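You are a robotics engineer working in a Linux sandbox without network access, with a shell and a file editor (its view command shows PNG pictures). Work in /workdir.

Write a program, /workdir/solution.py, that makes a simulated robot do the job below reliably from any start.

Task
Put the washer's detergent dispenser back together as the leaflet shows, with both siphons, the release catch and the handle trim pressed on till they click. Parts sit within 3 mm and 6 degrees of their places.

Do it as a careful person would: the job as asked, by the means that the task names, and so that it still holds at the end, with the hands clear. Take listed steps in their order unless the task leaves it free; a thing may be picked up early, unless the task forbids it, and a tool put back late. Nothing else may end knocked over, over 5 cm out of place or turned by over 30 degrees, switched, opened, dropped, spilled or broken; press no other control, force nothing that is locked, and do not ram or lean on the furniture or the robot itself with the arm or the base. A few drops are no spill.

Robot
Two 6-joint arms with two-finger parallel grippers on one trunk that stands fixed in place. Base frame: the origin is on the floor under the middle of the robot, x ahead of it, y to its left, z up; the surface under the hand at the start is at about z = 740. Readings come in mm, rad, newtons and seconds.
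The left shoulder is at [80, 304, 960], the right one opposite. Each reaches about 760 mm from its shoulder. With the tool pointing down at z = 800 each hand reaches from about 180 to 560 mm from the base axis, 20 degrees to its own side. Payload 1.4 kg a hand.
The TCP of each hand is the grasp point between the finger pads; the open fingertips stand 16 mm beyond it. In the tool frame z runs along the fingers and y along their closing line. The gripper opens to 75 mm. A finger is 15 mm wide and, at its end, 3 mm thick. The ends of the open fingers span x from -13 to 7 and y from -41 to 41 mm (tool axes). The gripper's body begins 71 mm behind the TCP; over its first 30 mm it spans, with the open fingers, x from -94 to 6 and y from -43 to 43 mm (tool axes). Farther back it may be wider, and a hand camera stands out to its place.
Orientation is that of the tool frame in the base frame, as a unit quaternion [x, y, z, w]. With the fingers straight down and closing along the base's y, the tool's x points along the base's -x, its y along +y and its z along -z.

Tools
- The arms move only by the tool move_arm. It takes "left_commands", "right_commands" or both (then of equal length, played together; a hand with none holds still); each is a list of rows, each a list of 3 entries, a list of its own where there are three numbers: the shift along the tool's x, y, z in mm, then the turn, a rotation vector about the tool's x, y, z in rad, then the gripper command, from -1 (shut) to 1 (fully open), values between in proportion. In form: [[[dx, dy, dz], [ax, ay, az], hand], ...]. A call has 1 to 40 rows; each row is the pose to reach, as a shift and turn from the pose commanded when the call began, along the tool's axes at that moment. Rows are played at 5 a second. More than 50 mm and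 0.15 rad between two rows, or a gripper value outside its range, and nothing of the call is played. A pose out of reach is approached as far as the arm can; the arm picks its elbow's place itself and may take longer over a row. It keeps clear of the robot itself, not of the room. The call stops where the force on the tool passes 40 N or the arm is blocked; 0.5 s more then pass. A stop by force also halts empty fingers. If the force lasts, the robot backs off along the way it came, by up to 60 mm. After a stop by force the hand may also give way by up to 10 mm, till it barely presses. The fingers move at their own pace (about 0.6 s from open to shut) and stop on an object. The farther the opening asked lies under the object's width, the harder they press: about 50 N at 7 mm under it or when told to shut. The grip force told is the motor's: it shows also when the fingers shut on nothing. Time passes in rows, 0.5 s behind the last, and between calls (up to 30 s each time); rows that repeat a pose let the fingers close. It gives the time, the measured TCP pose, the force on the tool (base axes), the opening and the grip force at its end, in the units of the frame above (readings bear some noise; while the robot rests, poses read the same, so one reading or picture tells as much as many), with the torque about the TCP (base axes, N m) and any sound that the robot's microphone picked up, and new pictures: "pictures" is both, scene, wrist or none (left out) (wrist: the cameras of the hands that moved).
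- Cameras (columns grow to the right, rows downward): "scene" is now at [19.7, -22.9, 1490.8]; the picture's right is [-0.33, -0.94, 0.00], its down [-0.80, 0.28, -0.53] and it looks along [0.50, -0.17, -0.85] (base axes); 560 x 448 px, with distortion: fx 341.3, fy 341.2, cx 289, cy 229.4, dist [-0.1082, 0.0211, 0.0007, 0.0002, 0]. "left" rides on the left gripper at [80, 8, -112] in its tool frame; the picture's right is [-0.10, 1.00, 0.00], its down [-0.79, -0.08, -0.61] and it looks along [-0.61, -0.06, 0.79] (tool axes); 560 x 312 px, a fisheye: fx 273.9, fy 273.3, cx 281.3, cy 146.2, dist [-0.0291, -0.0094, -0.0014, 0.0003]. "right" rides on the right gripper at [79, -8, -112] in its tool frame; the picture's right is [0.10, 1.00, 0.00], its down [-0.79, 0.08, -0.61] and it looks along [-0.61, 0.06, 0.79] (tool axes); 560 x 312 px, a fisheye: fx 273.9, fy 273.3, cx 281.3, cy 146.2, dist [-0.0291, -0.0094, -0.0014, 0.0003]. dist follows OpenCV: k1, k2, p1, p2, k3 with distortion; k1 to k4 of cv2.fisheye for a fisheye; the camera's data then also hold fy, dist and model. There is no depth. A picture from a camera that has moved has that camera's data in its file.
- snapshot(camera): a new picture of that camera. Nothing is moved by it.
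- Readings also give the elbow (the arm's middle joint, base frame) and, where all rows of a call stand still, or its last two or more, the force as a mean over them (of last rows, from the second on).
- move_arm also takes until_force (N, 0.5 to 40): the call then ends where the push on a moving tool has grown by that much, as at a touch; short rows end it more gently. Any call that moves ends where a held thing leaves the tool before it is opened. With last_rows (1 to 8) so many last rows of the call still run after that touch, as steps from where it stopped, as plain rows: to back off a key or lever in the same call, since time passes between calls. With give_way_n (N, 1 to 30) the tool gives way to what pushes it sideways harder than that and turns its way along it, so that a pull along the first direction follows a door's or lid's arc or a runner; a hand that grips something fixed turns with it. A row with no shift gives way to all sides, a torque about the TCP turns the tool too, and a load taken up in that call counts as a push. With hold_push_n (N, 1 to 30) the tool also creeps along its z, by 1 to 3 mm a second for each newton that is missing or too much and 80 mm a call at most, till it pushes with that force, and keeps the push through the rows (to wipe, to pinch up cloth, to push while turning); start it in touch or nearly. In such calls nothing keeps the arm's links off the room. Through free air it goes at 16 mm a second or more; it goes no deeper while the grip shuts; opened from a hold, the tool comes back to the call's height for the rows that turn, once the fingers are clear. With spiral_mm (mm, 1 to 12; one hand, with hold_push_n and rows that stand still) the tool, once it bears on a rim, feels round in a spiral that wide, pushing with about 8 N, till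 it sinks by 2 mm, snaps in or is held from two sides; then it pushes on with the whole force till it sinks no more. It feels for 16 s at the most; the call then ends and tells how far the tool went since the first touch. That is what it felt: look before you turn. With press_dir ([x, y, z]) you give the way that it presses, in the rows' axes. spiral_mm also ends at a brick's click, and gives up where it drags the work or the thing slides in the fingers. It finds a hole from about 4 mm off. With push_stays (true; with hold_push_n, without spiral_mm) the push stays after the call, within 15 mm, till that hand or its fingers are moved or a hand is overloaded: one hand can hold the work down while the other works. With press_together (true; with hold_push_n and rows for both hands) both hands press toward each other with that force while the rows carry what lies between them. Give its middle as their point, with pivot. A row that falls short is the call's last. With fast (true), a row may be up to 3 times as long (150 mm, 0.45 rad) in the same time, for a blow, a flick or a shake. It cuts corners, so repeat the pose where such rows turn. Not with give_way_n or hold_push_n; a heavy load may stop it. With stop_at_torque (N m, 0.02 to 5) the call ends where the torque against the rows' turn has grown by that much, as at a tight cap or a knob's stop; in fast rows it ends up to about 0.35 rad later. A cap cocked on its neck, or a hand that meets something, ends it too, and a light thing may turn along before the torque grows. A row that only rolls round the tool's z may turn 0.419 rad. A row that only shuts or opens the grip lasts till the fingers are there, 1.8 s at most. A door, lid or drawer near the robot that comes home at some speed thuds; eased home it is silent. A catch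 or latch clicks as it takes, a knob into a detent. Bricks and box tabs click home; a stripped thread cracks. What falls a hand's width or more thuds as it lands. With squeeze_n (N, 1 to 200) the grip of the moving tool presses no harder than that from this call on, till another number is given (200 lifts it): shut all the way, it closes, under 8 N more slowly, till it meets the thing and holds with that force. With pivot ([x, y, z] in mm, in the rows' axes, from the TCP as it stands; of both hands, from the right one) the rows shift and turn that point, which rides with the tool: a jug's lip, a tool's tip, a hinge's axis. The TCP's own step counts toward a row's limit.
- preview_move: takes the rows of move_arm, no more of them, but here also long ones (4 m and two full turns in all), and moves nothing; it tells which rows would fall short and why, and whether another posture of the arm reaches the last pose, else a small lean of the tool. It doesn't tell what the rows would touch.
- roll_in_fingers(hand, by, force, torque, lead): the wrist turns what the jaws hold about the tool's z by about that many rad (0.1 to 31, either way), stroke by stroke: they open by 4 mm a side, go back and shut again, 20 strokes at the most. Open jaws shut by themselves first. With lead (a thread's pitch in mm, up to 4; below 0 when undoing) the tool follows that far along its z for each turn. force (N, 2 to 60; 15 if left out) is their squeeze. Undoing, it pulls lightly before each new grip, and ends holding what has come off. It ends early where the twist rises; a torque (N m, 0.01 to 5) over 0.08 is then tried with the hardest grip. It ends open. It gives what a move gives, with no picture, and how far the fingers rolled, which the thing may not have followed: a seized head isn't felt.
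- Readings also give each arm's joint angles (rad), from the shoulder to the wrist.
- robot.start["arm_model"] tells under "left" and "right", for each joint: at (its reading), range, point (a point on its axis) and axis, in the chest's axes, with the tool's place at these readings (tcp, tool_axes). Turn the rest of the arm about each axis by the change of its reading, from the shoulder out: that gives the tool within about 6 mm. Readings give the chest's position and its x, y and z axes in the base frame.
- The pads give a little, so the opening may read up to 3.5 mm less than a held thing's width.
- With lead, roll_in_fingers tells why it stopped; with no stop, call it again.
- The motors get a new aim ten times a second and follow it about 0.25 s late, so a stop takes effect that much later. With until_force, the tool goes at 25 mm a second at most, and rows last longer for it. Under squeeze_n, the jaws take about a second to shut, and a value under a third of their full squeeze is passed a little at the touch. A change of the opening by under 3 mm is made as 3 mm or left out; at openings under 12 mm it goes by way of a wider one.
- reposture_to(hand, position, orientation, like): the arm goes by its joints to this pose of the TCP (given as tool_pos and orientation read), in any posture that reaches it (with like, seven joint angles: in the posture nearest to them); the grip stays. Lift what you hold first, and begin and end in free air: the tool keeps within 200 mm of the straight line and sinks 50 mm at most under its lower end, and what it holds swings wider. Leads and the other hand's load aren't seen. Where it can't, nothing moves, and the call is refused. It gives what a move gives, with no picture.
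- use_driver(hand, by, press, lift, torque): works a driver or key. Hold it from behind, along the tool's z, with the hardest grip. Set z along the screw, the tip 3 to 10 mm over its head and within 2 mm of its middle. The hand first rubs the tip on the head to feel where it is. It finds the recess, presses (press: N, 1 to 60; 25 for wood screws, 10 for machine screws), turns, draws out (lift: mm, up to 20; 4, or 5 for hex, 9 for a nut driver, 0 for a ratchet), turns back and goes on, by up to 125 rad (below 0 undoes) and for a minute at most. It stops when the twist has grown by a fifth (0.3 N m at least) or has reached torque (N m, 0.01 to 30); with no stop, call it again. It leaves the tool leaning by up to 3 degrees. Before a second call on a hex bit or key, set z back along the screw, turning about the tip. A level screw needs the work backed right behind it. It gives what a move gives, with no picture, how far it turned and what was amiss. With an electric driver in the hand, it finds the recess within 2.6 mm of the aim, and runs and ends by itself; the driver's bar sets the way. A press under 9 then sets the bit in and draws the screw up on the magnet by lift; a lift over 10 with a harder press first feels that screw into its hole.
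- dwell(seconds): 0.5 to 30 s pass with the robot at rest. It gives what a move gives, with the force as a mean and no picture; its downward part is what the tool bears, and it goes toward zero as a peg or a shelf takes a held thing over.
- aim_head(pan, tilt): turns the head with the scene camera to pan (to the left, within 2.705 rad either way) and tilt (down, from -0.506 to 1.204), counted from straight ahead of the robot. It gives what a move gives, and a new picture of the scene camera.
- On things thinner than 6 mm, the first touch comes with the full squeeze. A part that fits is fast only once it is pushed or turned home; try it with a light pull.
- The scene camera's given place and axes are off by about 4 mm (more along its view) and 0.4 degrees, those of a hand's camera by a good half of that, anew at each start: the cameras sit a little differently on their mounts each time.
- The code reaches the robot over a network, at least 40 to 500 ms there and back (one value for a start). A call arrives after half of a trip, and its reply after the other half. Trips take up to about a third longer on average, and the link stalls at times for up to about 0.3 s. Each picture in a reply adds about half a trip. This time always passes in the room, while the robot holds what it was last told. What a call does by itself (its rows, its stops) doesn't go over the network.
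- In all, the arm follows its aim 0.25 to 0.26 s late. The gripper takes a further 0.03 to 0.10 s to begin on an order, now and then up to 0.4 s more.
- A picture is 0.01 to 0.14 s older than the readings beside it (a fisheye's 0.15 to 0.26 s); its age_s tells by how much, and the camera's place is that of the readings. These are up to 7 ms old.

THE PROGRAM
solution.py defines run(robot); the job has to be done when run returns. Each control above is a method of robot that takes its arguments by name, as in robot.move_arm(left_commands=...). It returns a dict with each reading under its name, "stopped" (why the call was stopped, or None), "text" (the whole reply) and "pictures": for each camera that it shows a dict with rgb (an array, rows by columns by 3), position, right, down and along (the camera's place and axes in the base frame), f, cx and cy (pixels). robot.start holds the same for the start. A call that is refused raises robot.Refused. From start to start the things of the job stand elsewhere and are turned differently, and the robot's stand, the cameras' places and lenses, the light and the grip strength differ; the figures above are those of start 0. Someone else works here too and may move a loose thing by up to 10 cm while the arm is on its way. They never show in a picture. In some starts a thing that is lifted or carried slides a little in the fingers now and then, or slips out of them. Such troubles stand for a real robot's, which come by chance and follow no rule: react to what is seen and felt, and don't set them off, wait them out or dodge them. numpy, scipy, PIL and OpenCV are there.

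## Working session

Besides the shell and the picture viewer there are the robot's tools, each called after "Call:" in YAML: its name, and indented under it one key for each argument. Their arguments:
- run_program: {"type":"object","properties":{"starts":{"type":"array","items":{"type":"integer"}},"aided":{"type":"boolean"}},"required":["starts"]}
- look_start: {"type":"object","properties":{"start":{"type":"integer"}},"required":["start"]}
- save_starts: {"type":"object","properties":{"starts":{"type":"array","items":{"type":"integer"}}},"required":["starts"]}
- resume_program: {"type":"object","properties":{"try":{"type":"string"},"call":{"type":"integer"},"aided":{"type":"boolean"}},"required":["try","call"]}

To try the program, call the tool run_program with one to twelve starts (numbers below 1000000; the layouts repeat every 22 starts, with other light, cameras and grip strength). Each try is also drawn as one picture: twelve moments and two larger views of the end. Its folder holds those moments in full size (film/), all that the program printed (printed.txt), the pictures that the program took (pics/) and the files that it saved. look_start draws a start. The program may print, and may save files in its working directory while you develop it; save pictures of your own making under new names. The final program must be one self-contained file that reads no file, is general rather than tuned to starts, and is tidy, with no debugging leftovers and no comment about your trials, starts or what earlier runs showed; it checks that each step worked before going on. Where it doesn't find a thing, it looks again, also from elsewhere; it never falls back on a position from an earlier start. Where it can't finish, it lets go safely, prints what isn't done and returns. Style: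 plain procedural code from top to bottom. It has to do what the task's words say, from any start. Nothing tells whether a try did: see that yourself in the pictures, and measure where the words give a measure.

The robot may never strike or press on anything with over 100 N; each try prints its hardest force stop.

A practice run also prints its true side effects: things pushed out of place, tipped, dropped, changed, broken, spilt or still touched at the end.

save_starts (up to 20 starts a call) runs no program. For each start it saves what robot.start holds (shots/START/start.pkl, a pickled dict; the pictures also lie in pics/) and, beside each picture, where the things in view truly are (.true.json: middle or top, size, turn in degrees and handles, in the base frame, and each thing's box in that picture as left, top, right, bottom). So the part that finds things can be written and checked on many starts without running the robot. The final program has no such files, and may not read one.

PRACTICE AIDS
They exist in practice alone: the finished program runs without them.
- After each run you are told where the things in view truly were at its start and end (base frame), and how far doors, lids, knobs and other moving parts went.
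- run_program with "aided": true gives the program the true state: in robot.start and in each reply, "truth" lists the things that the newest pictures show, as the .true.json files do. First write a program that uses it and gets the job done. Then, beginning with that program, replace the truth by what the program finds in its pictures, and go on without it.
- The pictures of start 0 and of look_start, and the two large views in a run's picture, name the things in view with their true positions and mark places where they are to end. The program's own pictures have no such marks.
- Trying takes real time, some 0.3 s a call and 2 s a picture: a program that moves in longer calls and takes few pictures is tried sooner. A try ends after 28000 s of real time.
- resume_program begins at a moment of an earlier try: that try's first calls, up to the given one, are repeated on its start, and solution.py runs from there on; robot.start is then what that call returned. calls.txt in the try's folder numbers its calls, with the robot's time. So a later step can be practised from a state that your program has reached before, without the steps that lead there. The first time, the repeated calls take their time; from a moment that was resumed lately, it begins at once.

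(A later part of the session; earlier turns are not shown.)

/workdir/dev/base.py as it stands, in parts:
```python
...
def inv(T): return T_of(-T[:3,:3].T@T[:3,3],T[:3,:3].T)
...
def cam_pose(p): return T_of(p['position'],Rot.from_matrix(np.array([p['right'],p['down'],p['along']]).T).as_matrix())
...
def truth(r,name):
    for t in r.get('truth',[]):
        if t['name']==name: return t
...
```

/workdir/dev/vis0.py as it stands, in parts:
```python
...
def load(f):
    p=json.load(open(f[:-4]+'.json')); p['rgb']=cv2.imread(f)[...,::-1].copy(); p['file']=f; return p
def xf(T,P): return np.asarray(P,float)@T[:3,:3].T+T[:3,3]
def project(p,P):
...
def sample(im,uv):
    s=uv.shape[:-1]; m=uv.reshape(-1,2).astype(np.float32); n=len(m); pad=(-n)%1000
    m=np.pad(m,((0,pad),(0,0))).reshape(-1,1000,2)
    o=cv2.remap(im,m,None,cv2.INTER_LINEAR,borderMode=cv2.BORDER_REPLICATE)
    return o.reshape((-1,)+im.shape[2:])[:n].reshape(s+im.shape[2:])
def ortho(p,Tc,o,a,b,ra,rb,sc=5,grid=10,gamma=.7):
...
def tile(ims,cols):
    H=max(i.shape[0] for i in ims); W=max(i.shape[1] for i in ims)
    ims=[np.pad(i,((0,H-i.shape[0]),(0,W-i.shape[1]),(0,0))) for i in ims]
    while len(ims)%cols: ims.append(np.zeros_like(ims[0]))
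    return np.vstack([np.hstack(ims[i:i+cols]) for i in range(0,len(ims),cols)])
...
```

Call:
run_program:
  starts: [111,112,113,114,115,116,117,118,119,120,121]
  aided: true

```text
start 111: the program crashed; ended at 0 s after 1 calls; force stops 0; side effects: none; picture: runs/010_start111/film.png
truly, at the start (base frame, mm): detergent dispenser middle [655.0, 49.0, 768.0], turned -85.0 degrees; gel flap middle [526.0, 383.0, 779.0], turned -81.0 degrees; bleach baffle middle [541.0, 284.0, 779.0], turned -81.0 degrees; softener cover middle [610.0, -133.0, 753.0], turned 107.0 degrees; front panel middle [671.0, 364.0, 781.0], turned -161.0 degrees; blue siphon middle [459.0, 174.0, 749.0], turned 150.0 degrees; green siphon middle [499.0, -248.0, 749.0], turned -127.0 degrees; release catch middle [484.0, 32.0, 751.0], turned 166.0 degrees; handle trim middle [382.0, 71.0, 747.0], turned 121.0 degrees; drying mat middle [645.0, 48.0, 741.0], turned -85.0 degrees; slotted rest middle [573.0, 340.0, 750.0], turned -81.0 degrees
truly, at the end (base frame, mm): detergent dispenser middle [655.0, 49.0, 768.0], turned -85.0 degrees; gel flap middle [526.0, 383.0, 779.0], turned -81.0 degrees; bleach baffle middle [541.0, 284.0, 779.0], turned -81.0 degrees; softener cover middle [610.0, -133.0, 753.0], turned 107.0 degrees; front panel middle [671.0, 364.0, 781.0], turned -161.0 degrees; blue siphon middle [459.0, 174.0, 749.0], turned 150.0 degrees; green siphon middle [499.0, -248.0, 749.0], turned -127.0 degrees; release catch middle [484.0, 32.0, 751.0], turned 166.0 degrees; handle trim middle [382.0, 71.0, 747.0], turned 121.0 degrees; drying mat middle [645.0, 48.0, 741.0], turned -85.0 degrees; slotted rest middle [573.0, 340.0, 750.0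], turned -81.0 degrees
Traceback (most recent call last):
  File "solution.py", line 104, in run
    r=robot.move_arm(left_commands=jrows('left',T['left'],24),right_commands=jrows('right',T['right'],24),pictures='scene')
Refused: 1.0026666666666664 is not a number from -1 to 1

start 112: the program ran to its end; ended at 5 s after 1 calls; force stops 0; side effects: none; picture: runs/010_start112/film.png
truly, at the start (base frame, mm): detergent dispenser middle [430.0, -264.0, 767.0], turned -92.0 degrees; gel flap middle [455.0, 29.0, 779.0], turned -84.0 degrees; bleach baffle middle [466.0, -71.0, 779.0], turned -84.0 degrees; softener cover middle [380.0, -391.0, 753.0], turned 95.0 degrees; front panel middle [656.0, 53.0, 776.0], turned -70.0 degrees; blue siphon middle [375.0, -112.0, 749.0], turned 23.0 degrees; green siphon middle [610.0, -553.0, 749.0], turned -177.0 degrees; release catch middle [429.0, -456.0, 751.0], turned -166.0 degrees; handle trim middle [381.0, -530.0, 747.0], turned 93.0 degrees; drying mat middle [574.0, -283.0, 741.0], turned -93.0 degrees
truly, at the end (base frame, mm): detergent dispenser middle [430.0, -264.0, 767.0], turned -92.0 degrees; gel flap middle [455.0, 29.0, 779.0], turned -84.0 degrees; bleach baffle middle [466.0, -71.0, 779.0], turned -84.0 degrees; softener cover middle [380.0, -391.0, 753.0], turned 95.0 degrees; front panel middle [656.0, 53.0, 776.0], turned -70.0 degrees; blue siphon middle [375.0, -112.0, 749.0], turned 23.0 degrees; green siphon middle [610.0, -553.0, 749.0], turned -177.0 degrees; release catch middle [429.0, -456.0, 751.0], turned -166.0 degrees; handle trim middle [381.0, -530.0, 747.0], turned 93.0 degrees
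time: 4.6
left_tool_pos: [179.3, 470.0, 1002.8]
left_orientation: [-0.444, 0.896, -0.007, -0.013]
left_force: [0.0, 0.3, 0.8]
left_ft_torque: [0.0, 0.04, 0.0]
left_gripper_width: 75.0
left_grasp_force: 0.0
left_joint angles: [-0.951, -0.049, 0.0, 1.789, 1.431, 1.573, -0.031]
left_elbow: [64.0, 306.0, 1224.0]
right_tool_pos: [167.2, -484.4, 998.1]
right_orientation: [0.469, 0.883, -0.002, 0.002]
right_force: [0.3, -0.9, 0.4]
right_ft_torque: [0.01, 0.01, -0.02]
right_gripper_width: 75.0
right_grasp_force: 0.2
right_joint angles: [-1.031, -0.061, 0.0, 1.812, 1.386, 1.573, -0.056]
right_elbow: [62.2, -303.1, 1224.2]
left joints allow a turn about the tool's z of: [2.094, -2.269]
right joints allow a turn about the tool's z of: [2.269, -2.094]
the left forearm leant on something, up to 13 N
chest position: [-0.1, 0.0, 960.0]
chest axes: [[1.0, 0.0, 0.0], [0.0, 1.0, 0.0], [0.0, 0.0, 1.0]]
head pan, tilt: [-0.297, 1.038]
stops so far: 1
stopped in row 20 (left hand): the arm was blocked; the commanded pose is now the measured one

start 113: the program ran to its end; ended at 6 s after 1 calls; force stops 0; side effects: none; picture: runs/010_start113/film.png
truly, at the start (base frame, mm): detergent dispenser middle [607.0, -45.0, 768.0], turned -87.0 degrees; gel flap middle [485.0, 254.0, 779.0], turned -103.0 degrees; bleach baffle middle [462.0, 156.0, 779.0], turned -103.0 degrees; softener cover middle [528.0, -300.0, 753.0], turned -162.0 degrees; front panel middle [556.0, 314.0, 781.0], turned 65.0 degrees; blue siphon middle [402.0, -3.0, 749.0], turned -168.0 degrees; green siphon middle [462.0, -192.0, 749.0], turned 49.0 degrees; release catch middle [391.0, -265.0, 751.0], turned -23.0 degrees; handle trim middle [699.0, -233.0, 747.0], turned -66.0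 degrees; drying mat middle [597.0, -45.0, 741.0], turned -87.0 degrees
truly, at the end (base frame, mm): detergent dispenser middle [607.0, -45.0, 768.0], turned -87.0 degrees; gel flap middle [485.0, 254.0, 779.0], turned -103.0 degrees; bleach baffle middle [462.0, 156.0, 779.0], turned -103.0 degrees; softener cover middle [528.0, -300.0, 753.0], turned -162.0 degrees; front panel middle [556.0, 314.0, 781.0], turned 65.0 degrees; blue siphon middle [402.0, -3.0, 749.0], turned -168.0 degrees; green siphon middle [462.0, -192.0, 749.0], turned 49.0 degrees; release catch middle [391.0, -265.0, 751.0], turned -23.0 degrees; handle trim middle [699.0, -233.0, 747.0], turned -66.0 degrees

start 114: the program crashed; ended at 0 s after 1 calls; force stops 0; side effects: none; picture: runs/010_start114/film.png
truly, at the start (base frame, mm): detergent dispenser middle [582.0, -5.0, 768.0], turned -84.0 degrees; gel flap middle [433.0, 278.0, 779.0], turned -82.0 degrees; bleach baffle middle [447.0, 178.0, 779.0], turned -82.0 degrees; softener cover middle [639.0, -288.0, 753.0], turned 117.0 degrees; front panel middle [597.0, 282.0, 780.0], turned 24.0 degrees; blue siphon middle [436.0, -276.0, 749.0], turned -160.0 degrees; green siphon middle [511.0, -207.0, 749.0], turned 104.0 degrees; release catch middle [402.0, 85.0, 751.0], turned 24.0 degrees; handle trim middle [407.0, -167.0, 747.0], turned -101.0 degrees; slotted rest middle [480.0, 233.0, 750.0], turned -82.0 degrees; drying mat middle [572.0, -6.0, 741.0], turned -84.0 degrees
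truly, at the end (base frame, mm): detergent dispenser middle [582.0, -5.0, 768.0], turned -84.0 degrees; gel flap middle [433.0, 278.0, 779.0], turned -82.0 degrees; bleach baffle middle [447.0, 178.0, 779.0], turned -82.0 degrees; softener cover middle [639.0, -288.0, 753.0], turned 117.0 degrees; front panel middle [597.0, 282.0, 780.0], turned 24.0 degrees; blue siphon middle [436.0, -276.0, 749.0], turned -160.0 degrees; green siphon middle [511.0, -207.0, 749.0], turned 104.0 degrees; release catch middle [402.0, 85.0, 751.0], turned 24.0 degrees; handle trim middle [407.0, -167.0, 747.0], turned -101.0 degrees; slotted rest middle [480.0, 233.0, 750.0], turned -82.0 degrees; drying mat middle [572.0, -6.0, 741.0], turned -84.0 degrees
Traceback (most recent call last):
  File "solution.py", line 104, in run
    r=robot.move_arm(left_commands=jrows('left',T['left'],24),right_commands=jrows('right',T['right'],24),pictures='scene')
Refused: 1.0053333333333332 is not a number from -1 to 1

start 115: the program crashed; ended at 0 s after 1 calls; force stops 0; side effects: none; picture: runs/010_start115/film.png
truly, at the start (base frame, mm): detergent dispenser middle [564.0, 111.0, 768.0], turned -89.0 degrees; gel flap middle [420.0, 458.0, 779.0], turned -101.0 degrees; bleach baffle middle [401.0, 360.0, 779.0], turned -101.0 degrees; softener cover middle [461.0, -171.0, 753.0], turned -9.0 degrees; front panel middle [555.0, 360.0, 781.0], turned -176.0 degrees; blue siphon middle [571.0, -73.0, 749.0], turned -57.0 degrees; green siphon middle [410.0, 42.0, 749.0], turned 95.0 degrees; release catch middle [493.0, -45.0, 751.0], turned 32.0 degrees; handle trim middle [665.0, -159.0, 747.0], turned 30.0 degrees; slotted rest middle [450.0, 401.0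, 750.0], turned -101.0 degrees; drying mat middle [554.0, 111.0, 741.0], turned -89.0 degrees
truly, at the end (base frame, mm): detergent dispenser middle [564.0, 111.0, 768.0], turned -89.0 degrees; gel flap middle [420.0, 458.0, 779.0], turned -101.0 degrees; bleach baffle middle [401.0, 360.0, 779.0], turned -101.0 degrees; softener cover middle [461.0, -171.0, 753.0], turned -9.0 degrees; front panel middle [555.0, 360.0, 781.0], turned -176.0 degrees; blue siphon middle [571.0, -73.0, 749.0], turned -57.0 degrees; green siphon middle [410.0, 42.0, 749.0], turned 95.0 degrees; release catch middle [493.0, -45.0, 751.0], turned 32.0 degrees; handle trim middle [665.0, -159.0, 747.0], turned 30.0 degrees; slotted rest middle [450.0, 401.0, 750.0], turned -101.0 degrees; drying mat middle [554.0, 111.0, 741.0], turned -89.0 degrees
Traceback (most recent call last):
  File "solution.py", line 104, in run
    r=robot.move_arm(left_commands=jrows('left',T['left'],24),right_commands=jrows('right',T['right'],24),pictures='scene')
Refused: 1.0026666666666664 is not a number from -1 to 1

start 116: the program ran to its end; ended at 5 s after 1 calls; force stops 0; side effects: none; picture: runs/010_start116/film.png
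truly, at the start (base frame, mm): detergent dispenser middle [353.0, -256.0, 767.0], turned -178.0 degrees; gel flap middle [483.0, 100.0, 779.0], turned -95.0 degrees; bleach baffle middle [475.0, 0.0, 779.0], turned -95.0 degrees; softener cover middle [619.0, -668.0, 753.0], turned -111.0 degrees; front panel middle [621.0, 105.0, 776.0], turned 125.0 degrees; blue siphon middle [538.0, -403.0, 749.0], turned -151.0 degrees; green siphon middle [465.0, -426.0, 749.0], turned 145.0 degrees; release catch middle [421.0, -555.0, 751.0], turned 116.0 degrees; handle trim middle [631.0, -319.0, 750.0], turned -90.0 degrees; drying mat middle [519.0, -233.0, 741.0], turned -90.0 degrees
truly, at the end (base frame, mm): detergent dispenser middle [353.0, -256.0, 767.0], turned -178.0 degrees; gel flap middle [483.0, 100.0, 779.0], turned -95.0 degrees; bleach baffle middle [475.0, 0.0, 779.0], turned -95.0 degrees; softener cover middle [619.0, -668.0, 753.0], turned -111.0 degrees; front panel middle [621.0, 105.0, 776.0], turned 125.0 degrees; blue siphon middle [538.0, -403.0, 749.0], turned -151.0 degrees; green siphon middle [465.0, -426.0, 749.0], turned 145.0 degrees; release catch middle [421.0, -555.0, 751.0], turned 116.0 degrees; handle trim middle [631.0, -319.0, 750.0], turned -90.0 degrees
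time: 4.5
left_tool_pos: [185.2, 474.9, 998.7]
left_orientation: [-0.424, 0.906, -0.005, -0.006]
left_force: [0.4, 0.1, 0.9]
left_ft_torque: [0.0, 0.06, 0.0]
left_gripper_width: 75.0
left_grasp_force: 0.1
left_joint angles: [-0.937, -0.035, 0.0, 1.789, 1.403, 1.569, -0.063]
left_elbow: [65.8, 309.0, 1224.1]
right_tool_pos: [182.3, -471.3, 1012.5]
right_orientation: [0.444, 0.896, -0.002, -0.002]
right_force: [-1.4, 0.9, -0.7]
right_ft_torque: [-0.01, 0.03, 0.01]
right_gripper_width: 75.0
right_grasp_force: 0.0
right_joint angles: [-0.942, -0.059, 0.0, 1.752, 1.45, 1.576, -0.021]
right_elbow: [63.0, -304.1, 1224.0]
left joints allow a turn about the tool's z of: [2.094, -2.269]
right joints allow a turn about the tool's z of: [2.269, -2.094]
the left forearm leant on something, up to 20 N
chest position: [-0.0, 0.1, 960.1]
chest axes: [[1.0, 0.0, 0.0], [0.0, 1.0, 0.0], [0.0, 0.0, 1.0]]
head pan, tilt: [-0.466, 1.086]
stops so far: 1
stopped in row 19 (left hand): the arm was blocked; the commanded pose is now the measured one

start 117: the program ran to its end; ended at 6 s after 1 calls; force stops 0; side effects: none; picture: runs/010_start117/film.png
truly, at the start (base frame, mm): detergent dispenser middle [580.0, 100.0, 768.0], turned -90.0 degrees; gel flap middle [535.0, 427.0, 779.0], turned -104.0 degrees; bleach baffle middle [512.0, 329.0, 779.0], turned -104.0 degrees; softener cover middle [607.0, -80.0, 753.0], turned -105.0 degrees; front panel middle [344.0, 288.0, 776.0], turned 71.0 degrees; blue siphon middle [380.0, 10.0, 749.0], turned 17.0 degrees; green siphon middle [364.0, 78.0, 749.0], turned -30.0 degrees; release catch middle [409.0, 139.0, 751.0], turned -176.0 degrees; handle trim middle [669.0, -241.0, 747.0], turned -66.0 degrees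; slotted rest middle [562.0, 369.0, 750.0], turned -104.0 degrees; drying mat middle [570.0, 100.0, 741.0], turned -90.0 degrees
truly, at the end (base frame, mm): detergent dispenser middle [580.0, 100.0, 768.0], turned -90.0 degrees; gel flap middle [535.0, 427.0, 779.0], turned -104.0 degrees; bleach baffle middle [512.0, 329.0, 779.0], turned -104.0 degrees; softener cover middle [607.0, -80.0, 753.0], turned -105.0 degrees; front panel middle [344.0, 288.0, 776.0], turned 71.0 degrees; blue siphon middle [380.0, 10.0, 749.0], turned 17.0 degrees; green siphon middle [364.0, 78.0, 749.0], turned -30.0 degrees; release catch middle [409.0, 139.0, 751.0], turned -176.0 degrees; handle trim middle [669.0, -241.0, 747.0], turned -66.0 degrees

start 118: the program ran to its end; ended at 6 s after 1 calls; force stops 0; side effects: none; picture: runs/010_start118/film.png
truly, at the start (base frame, mm): detergent dispenser middle [567.0, 33.0, 768.0], turned -97.0 degrees; gel flap middle [427.0, 368.0, 779.0], turned -119.0 degrees; bleach baffle middle [378.0, 281.0, 779.0], turned -119.0 degrees; softener cover middle [320.0, -190.0, 753.0], turned -114.0 degrees; front panel middle [490.0, 378.0, 782.0], turned -109.0 degrees; blue siphon middle [560.0, -231.0, 749.0], turned 8.0 degrees; green siphon middle [488.0, -316.0, 749.0], turned 115.0 degrees; release catch middle [397.0, 50.0, 751.0], turned -164.0 degrees; handle trim middle [538.0, -137.0, 747.0], turned 167.0 degrees; slotted rest middle [438.0, 305.0, 750.0], turned -119.0 degrees; drying mat middle [557.0, 34.0, 741.0], turned -97.0 degrees
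truly, at the end (base frame, mm): detergent dispenser middle [567.0, 33.0, 768.0], turned -97.0 degrees; gel flap middle [427.0, 368.0, 779.0], turned -119.0 degrees; bleach baffle middle [378.0, 281.0, 779.0], turned -119.0 degrees; softener cover middle [320.0, -190.0, 753.0], turned -114.0 degrees; front panel middle [490.0, 378.0, 782.0], turned -109.0 degrees; blue siphon middle [560.0, -231.0, 749.0], turned 8.0 degrees; green siphon middle [488.0, -316.0, 749.0], turned 115.0 degrees; release catch middle [397.0, 50.0, 751.0], turned -164.0 degrees; handle trim middle [538.0, -137.0, 747.0], turned 167.0 degrees

start 119: the program ran to its end; ended at 6 s after 1 calls; force stops 0; side effects: none; picture: runs/010_start119/film.png
truly, at the start (base frame, mm): detergent dispenser middle [639.0, -108.0, 768.0], turned -88.0 degrees; gel flap middle [474.0, 176.0, 779.0], turned -79.0 degrees; bleach baffle middle [494.0, 78.0, 779.0], turned -79.0 degrees; softener cover middle [518.0, -450.0, 753.0], turned 141.0 degrees; front panel middle [646.0, 181.0, 780.0], turned -162.0 degrees; blue siphon middle [626.0, -303.0, 749.0], turned -135.0 degrees; green siphon middle [464.0, -211.0, 749.0], turned 138.0 degrees; release catch middle [375.0, -300.0, 751.0], turned -136.0 degrees; handle trim middle [422.0, -87.0, 747.0], turned -168.0 degrees; slotted rest middle [523.0, 135.0, 750.0], turned -79.0 degrees
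truly, at the end (base frame, mm): detergent dispenser middle [639.0, -108.0, 768.0], turned -88.0 degrees; gel flap middle [474.0, 176.0, 779.0], turned -79.0 degrees; bleach baffle middle [494.0, 78.0, 779.0], turned -79.0 degrees; softener cover middle [518.0, -450.0, 753.0], turned 141.0 degrees; front panel middle [646.0, 181.0, 780.0], turned -162.0 degrees; blue siphon middle [626.0, -303.0, 749.0], turned -135.0 degrees; green siphon middle [464.0, -211.0, 749.0], turned 138.0 degrees; release catch middle [375.0, -300.0, 751.0], turned -136.0 degrees; handle trim middle [422.0, -87.0, 747.0], turned -168.0 degrees

start 120: the program crashed; ended at 0 s after 1 calls; force stops 0; side effects: none; picture: runs/010_start120/film.png
truly, at the start (base frame, mm): detergent dispenser middle [574.0, 35.0, 768.0], turned -88.0 degrees; gel flap middle [366.0, 364.0, 779.0], turned -85.0 degrees; bleach baffle middle [375.0, 264.0, 779.0], turned -85.0 degrees; softener cover middle [636.0, -295.0, 753.0], turned -39.0 degrees; front panel middle [456.0, 322.0, 782.0], turned -85.0 degrees; blue siphon middle [369.0, 13.0, 749.0], turned 77.0 degrees; green siphon middle [570.0, -105.0, 749.0], turned 170.0 degrees; release catch middle [505.0, -179.0, 751.0], turned -142.0 degrees; handle trim middle [350.0, -197.0, 747.0], turned -43.0 degrees; slotted rest middle [410.0, 318.0, 750.0], turned -85.0 degrees; drying mat middle [564.0, 34.0, 741.0], turned -88.0 degrees
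truly, at the end (base frame, mm): detergent dispenser middle [574.0, 35.0, 768.0], turned -88.0 degrees; gel flap middle [366.0, 364.0, 779.0], turned -85.0 degrees; bleach baffle middle [375.0, 264.0, 779.0], turned -85.0 degrees; softener cover middle [636.0, -295.0, 753.0], turned -39.0 degrees; front panel middle [456.0, 322.0, 782.0], turned -85.0 degrees; blue siphon middle [369.0, 13.0, 749.0], turned 77.0 degrees; green siphon middle [570.0, -105.0, 749.0], turned 170.0 degrees; release catch middle [505.0, -179.0, 751.0], turned -142.0 degrees; handle trim middle [350.0, -197.0, 747.0], turned -43.0 degrees; slotted rest middle [410.0, 318.0, 750.0], turned -85.0 degrees; drying mat middle [564.0, 34.0, 741.0], turned -88.0 degrees
Traceback (most recent call last):
  File "solution.py", line 104, in run
    r=robot.move_arm(left_commands=jrows('left',T['left'],24),right_commands=jrows('right',T['right'],24),pictures='scene')
Refused: 1.0026666666666664 is not a number from -1 to 1

start 121: the program crashed; ended at 0 s after 1 calls; force stops 0; side effects: none; picture: runs/010_start121/film.png
truly, at the start (base frame, mm): detergent dispenser middle [616.0, 58.0, 768.0], turned -102.0 degrees; gel flap middle [501.0, 400.0, 779.0], turned -81.0 degrees; bleach baffle middle [516.0, 302.0, 779.0], turned -81.0 degrees; softener cover middle [722.0, -229.0, 753.0], turned -109.0 degrees; front panel middle [346.0, 284.0, 776.0], turned -82.0 degrees; blue siphon middle [397.0, 75.0, 749.0], turned 164.0 degrees; green siphon middle [387.0, 155.0, 749.0], turned -9.0 degrees; release catch middle [410.0, -11.0, 751.0], turned -128.0 degrees; handle trim middle [563.0, -149.0, 747.0], turned -155.0 degrees; slotted rest middle [548.0, 357.0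, 750.0], turned -81.0 degrees; drying mat middle [607.0, 60.0, 741.0], turned -102.0 degrees
truly, at the end (base frame, mm): detergent dispenser middle [616.0, 58.0, 768.0], turned -102.0 degrees; gel flap middle [501.0, 400.0, 779.0], turned -81.0 degrees; bleach baffle middle [516.0, 302.0, 779.0], turned -81.0 degrees; softener cover middle [722.0, -229.0, 753.0], turned -109.0 degrees; front panel middle [346.0, 284.0, 776.0], turned -82.0 degrees; blue siphon middle [397.0, 75.0, 749.0], turned 164.0 degrees; green siphon middle [387.0, 155.0, 749.0], turned -9.0 degrees; release catch middle [410.0, -11.0, 751.0], turned -128.0 degrees; handle trim middle [563.0, -149.0, 747.0], turned -155.0 degrees; slotted rest middle [548.0, 357.0, 750.0], turned -81.0 degrees; drying mat middle [607.0, 60.0, 741.0], turned -102.0 degrees
Traceback (most recent call last):
  File "solution.py", line 104, in run
    r=robot.move_arm(left_commands=jrows('left',T['left'],24),right_commands=jrows('right',T['right'],24),pictures='scene')
Refused: 1.0026666666666664 is not a number from -1 to 1
```

```bash
cd /workdir
python3 - <<'EOF'
exec(open('dev/vis0.py').read())
ims=[]
for s in (105,106,109,113,112,108):
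    r=pickle.load(open(glob.glob(f'runs/0[01]*_start{s}/park.pkl')[0],'rb')); p=r['pictures']['scene']
    ims.append(ortho(p,inv(cam_pose(p)),[0,0,740],[0,-1,0],[1,0,0],(-900,900),(0,1200),.33,100,.9))
cv2.imwrite('tmp/a.png',tile(ims,3))
EOF
```

```text
(no output)
```

View /workdir/tmp/a.png

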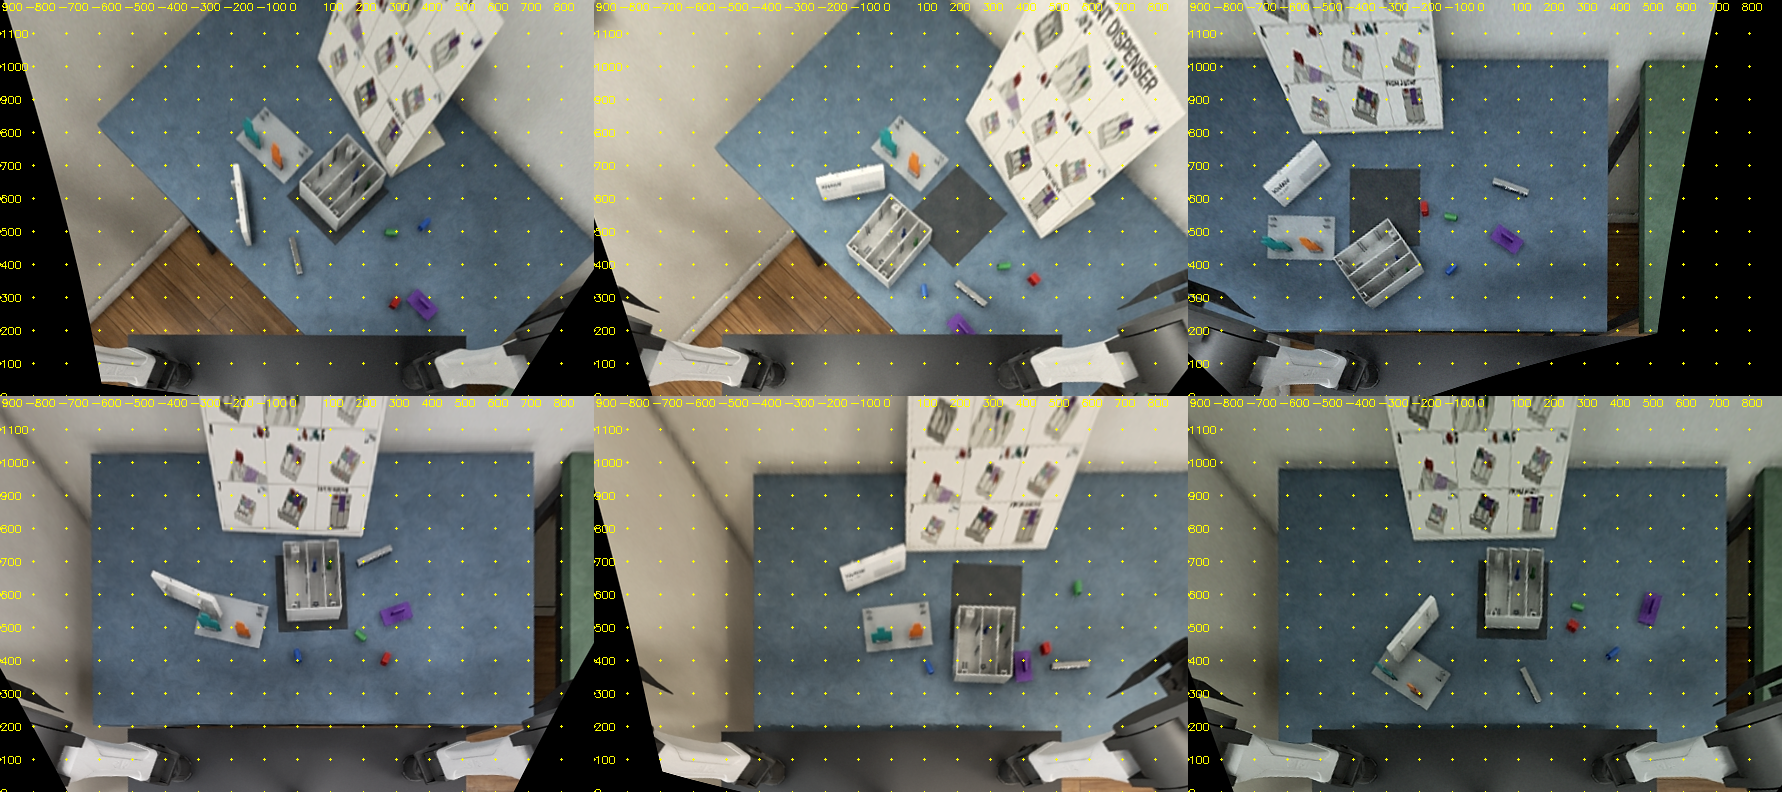

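```bash
cd /workdir
python3 - <<'EOF'
exec(open('dev/vis0.py').read())
def ch(c): c=np.asarray(c,float)+8; return np.array([np.log(c[0]/c[1]),np.log(c[2]/c[1])])
rows=[]
for f in sorted(glob.glob('runs/0[01]*_start1??/park.pkl')):
    r=pickle.load(open(f,'rb')); p=r['pictures']['scene']; C=inv(cam_pose(p)); t={x['name']:x for x in r['truth']}
    im=p['rgb'].astype(np.float32)
    G=np.stack(np.meshgrid(np.arange(350,650,10),np.arange(-300,300,10),[740]),-1).reshape(-1,3)
    tab=np.median(sample(im,project(p,xf(C,G))),0)
    top=im.reshape(-1,3); wh=np.median(top[(top.sum(1)>np.percentile(top.sum(1),80))&(top.max(1)<250)],0)
    out=[f[-12:-9],tab.round(),wh.round(),ch(tab),ch(tab)-ch(wh)]
    row=[]
    for n in ('blue siphon','green siphon','release catch','softener cover','gel flap','bleach baffle'):
        u=project(p,xf(C,t[n]['centre'])).round().astype(int); pa=im[u[1]-4:u[1]+5,u[0]-4:u[0]+5].reshape(-1,3)
        d=np.array([np.linalg.norm(ch(c)-ch(tab)) for c in pa]); c=pa[np.argsort(-d)[:15]].mean(0); row+=list(ch(c)-ch(tab))
    rows.append(row)
    print(*out)
rows=np.array(rows); print(rows.mean(0)); print(rows.std(0))
for s in range(0,24,2):
    st=pickle.load(open(f'shots/{s}/start.pkl','rb')); o=[]
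    for h in('left','right'):
        im=st['pictures'][h]['rgb']; g=im[270:300,220:380].reshape(-1,3).mean(0); o+=[g.round(),ch(g)]
    im=st['pictures']['scene']['rgb'].astype(float);top=im.reshape(-1,3); wh=np.median(top[(top.sum(1)>np.percentile(top.sum(1),80))&(top.max(1)<250)],0)
    print(s,*o,ch(wh))
EOF
```

```text
100 [ 60.  91. 117.] [169. 199. 213.] [-0.37  0.24] [-0.21  0.17]
101 [ 81. 100. 113.] [208. 209. 203.] [-0.19  0.11] [-0.19  0.14]
102 [ 86. 109. 127.] [194. 201. 197.] [-0.22  0.14] [-0.19  0.16]
103 [71. 87. 96.] [180. 180. 170.] [-0.19  0.09] [-0.19  0.14]
104 [63. 73. 82.] [171. 164. 155.] [-0.13  0.1 ] [-0.17  0.16]
105 [ 84. 102. 115.] [178. 178. 171.] [-0.18  0.11] [-0.18  0.15]
106 [114. 129. 136.] [221. 216. 203.] [-0.12  0.04] [-0.14  0.1 ]
107 [ 97. 114. 121.] [215. 209. 197.] [-0.15  0.06] [-0.18  0.12]
108 [53. 70. 77.] [152. 159. 148.] [-0.24  0.08] [-0.2   0.15]
109 [ 71.  91. 110.] [172. 179. 178.] [-0.23  0.18] [-0.19  0.18]
110 [ 92. 105. 116.] [192. 185. 176.] [-0.12  0.09] [-0.15  0.14]
112 [77. 89. 95.] [206. 198. 184.] [-0.14  0.06] [-0.17  0.13]
113 [ 74.  89. 105.] [192. 190. 186.] [-0.17  0.15] [-0.18  0.17]
116 [52. 68. 74.] [174. 180. 170.] [-0.23  0.08] [-0.2   0.13]
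117 [ 94. 115. 127.] [208. 209. 202.] [-0.19  0.09] [-0.19  0.12]
118 [ 88. 101. 112.] [203. 196. 188.] [-0.13  0.09] [-0.16  0.13]
119 [62. 79. 90.] [175. 177. 171.] [-0.21  0.12] [-0.2   0.15]
[-0.44  0.54 -0.56 -0.7   1.8  -0.18  0.98  1.19 -1.05 -0.11  0.84 -1.02]
[0.04 0.05 0.05 0.05 0.17 0.05 0.17 0.22 0.3  0.01 0.1  0.24]
0 [24. 26. 25.] [-0.07 -0.03] [38. 36. 34.] [ 0.04 -0.05] [-0.01 -0.04]
2 [35. 34. 33.] [ 0.02 -0.02] [38. 37. 35.] [ 0.02 -0.05] [-0.01 -0.02]
4 [50. 50. 51.] [-0.01  0.01] [45. 44. 45.] [0.01 0.01] [-0.04  0.  ]
6 [49. 48. 47.] [ 0.01 -0.03] [71. 71. 70.] [ 0. -0.] [-0.   -0.04]
8 [56. 55. 52.] [ 0.02 -0.05] [57. 53. 49.] [ 0.07 -0.07] [ 0.03 -0.06]
10 [37. 39. 39.] [-0.04  0.01] [27. 28. 28.] [-0.01 -0.  ] [-0.04  0.  ]
12 [42. 37. 34.] [ 0.11 -0.06] [34. 36. 38.] [-0.06  0.04] [-0.02  0.01]
14 [31. 34. 35.] [-0.06  0.03] [39. 38. 37.] [ 0.01 -0.02] [-0.03 -0.01]
16 [28. 28. 26.] [-0.   -0.05] [42. 42. 40.] [ 0.   -0.03] [ 0.01 -0.03]
18 [24. 24. 22.] [ 0.   -0.06] [30. 33. 34.] [-0.06  0.03] [-0.01 -0.02]
20 [33. 30. 28.] [ 0.06 -0.06] [42. 41. 39.] [ 0.02 -0.04] [ 0.04 -0.04]
22 [36. 35. 33.] [ 0.03 -0.05] [40. 36. 33.] [ 0.08 -0.09] [ 0.03 -0.06]
```

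```bash
cd /workdir; python3 - <<'EOF'
exec(open('dev/vis0.py').read())
ims=[]
for f in sorted(glob.glob('runs/007_start7/pics/0[3-6]*left.png'))+sorted(glob.glob('runs/007_start2/pics/0[0-4]*right.png')):
    im=cv2.imread(f)[::-1,::-1].astype(np.float32); l=np.log(im+8)
    for m in (np.minimum(l[...,1]-l[...,0],l[...,1]-l[...,2])>.35, (l[...,0]-l[...,1]>.45)&(l[...,1]-l[...,2]>.25)):
        n,lab,st,c=cv2.connectedComponentsWithStats(m.astype(np.uint8))
        if n<2: continue
        k=1+st[1:,4].argmax()
        if st[k,4]<520 or min(c[k])<35 or c[k][1]>280: continue
        x,y=c[k].astype(int); ims.append(cv2.resize((255*(im[y-32:y+32,x-32:x+32]/255)**.7).astype(np.uint8),None,fx=3.5,fy=3.5,interpolation=cv2.INTER_CUBIC))
print(len(ims)); cv2.imwrite('tmp/a.png',tile(ims[:14],7))
EOF
```

```text
14
```

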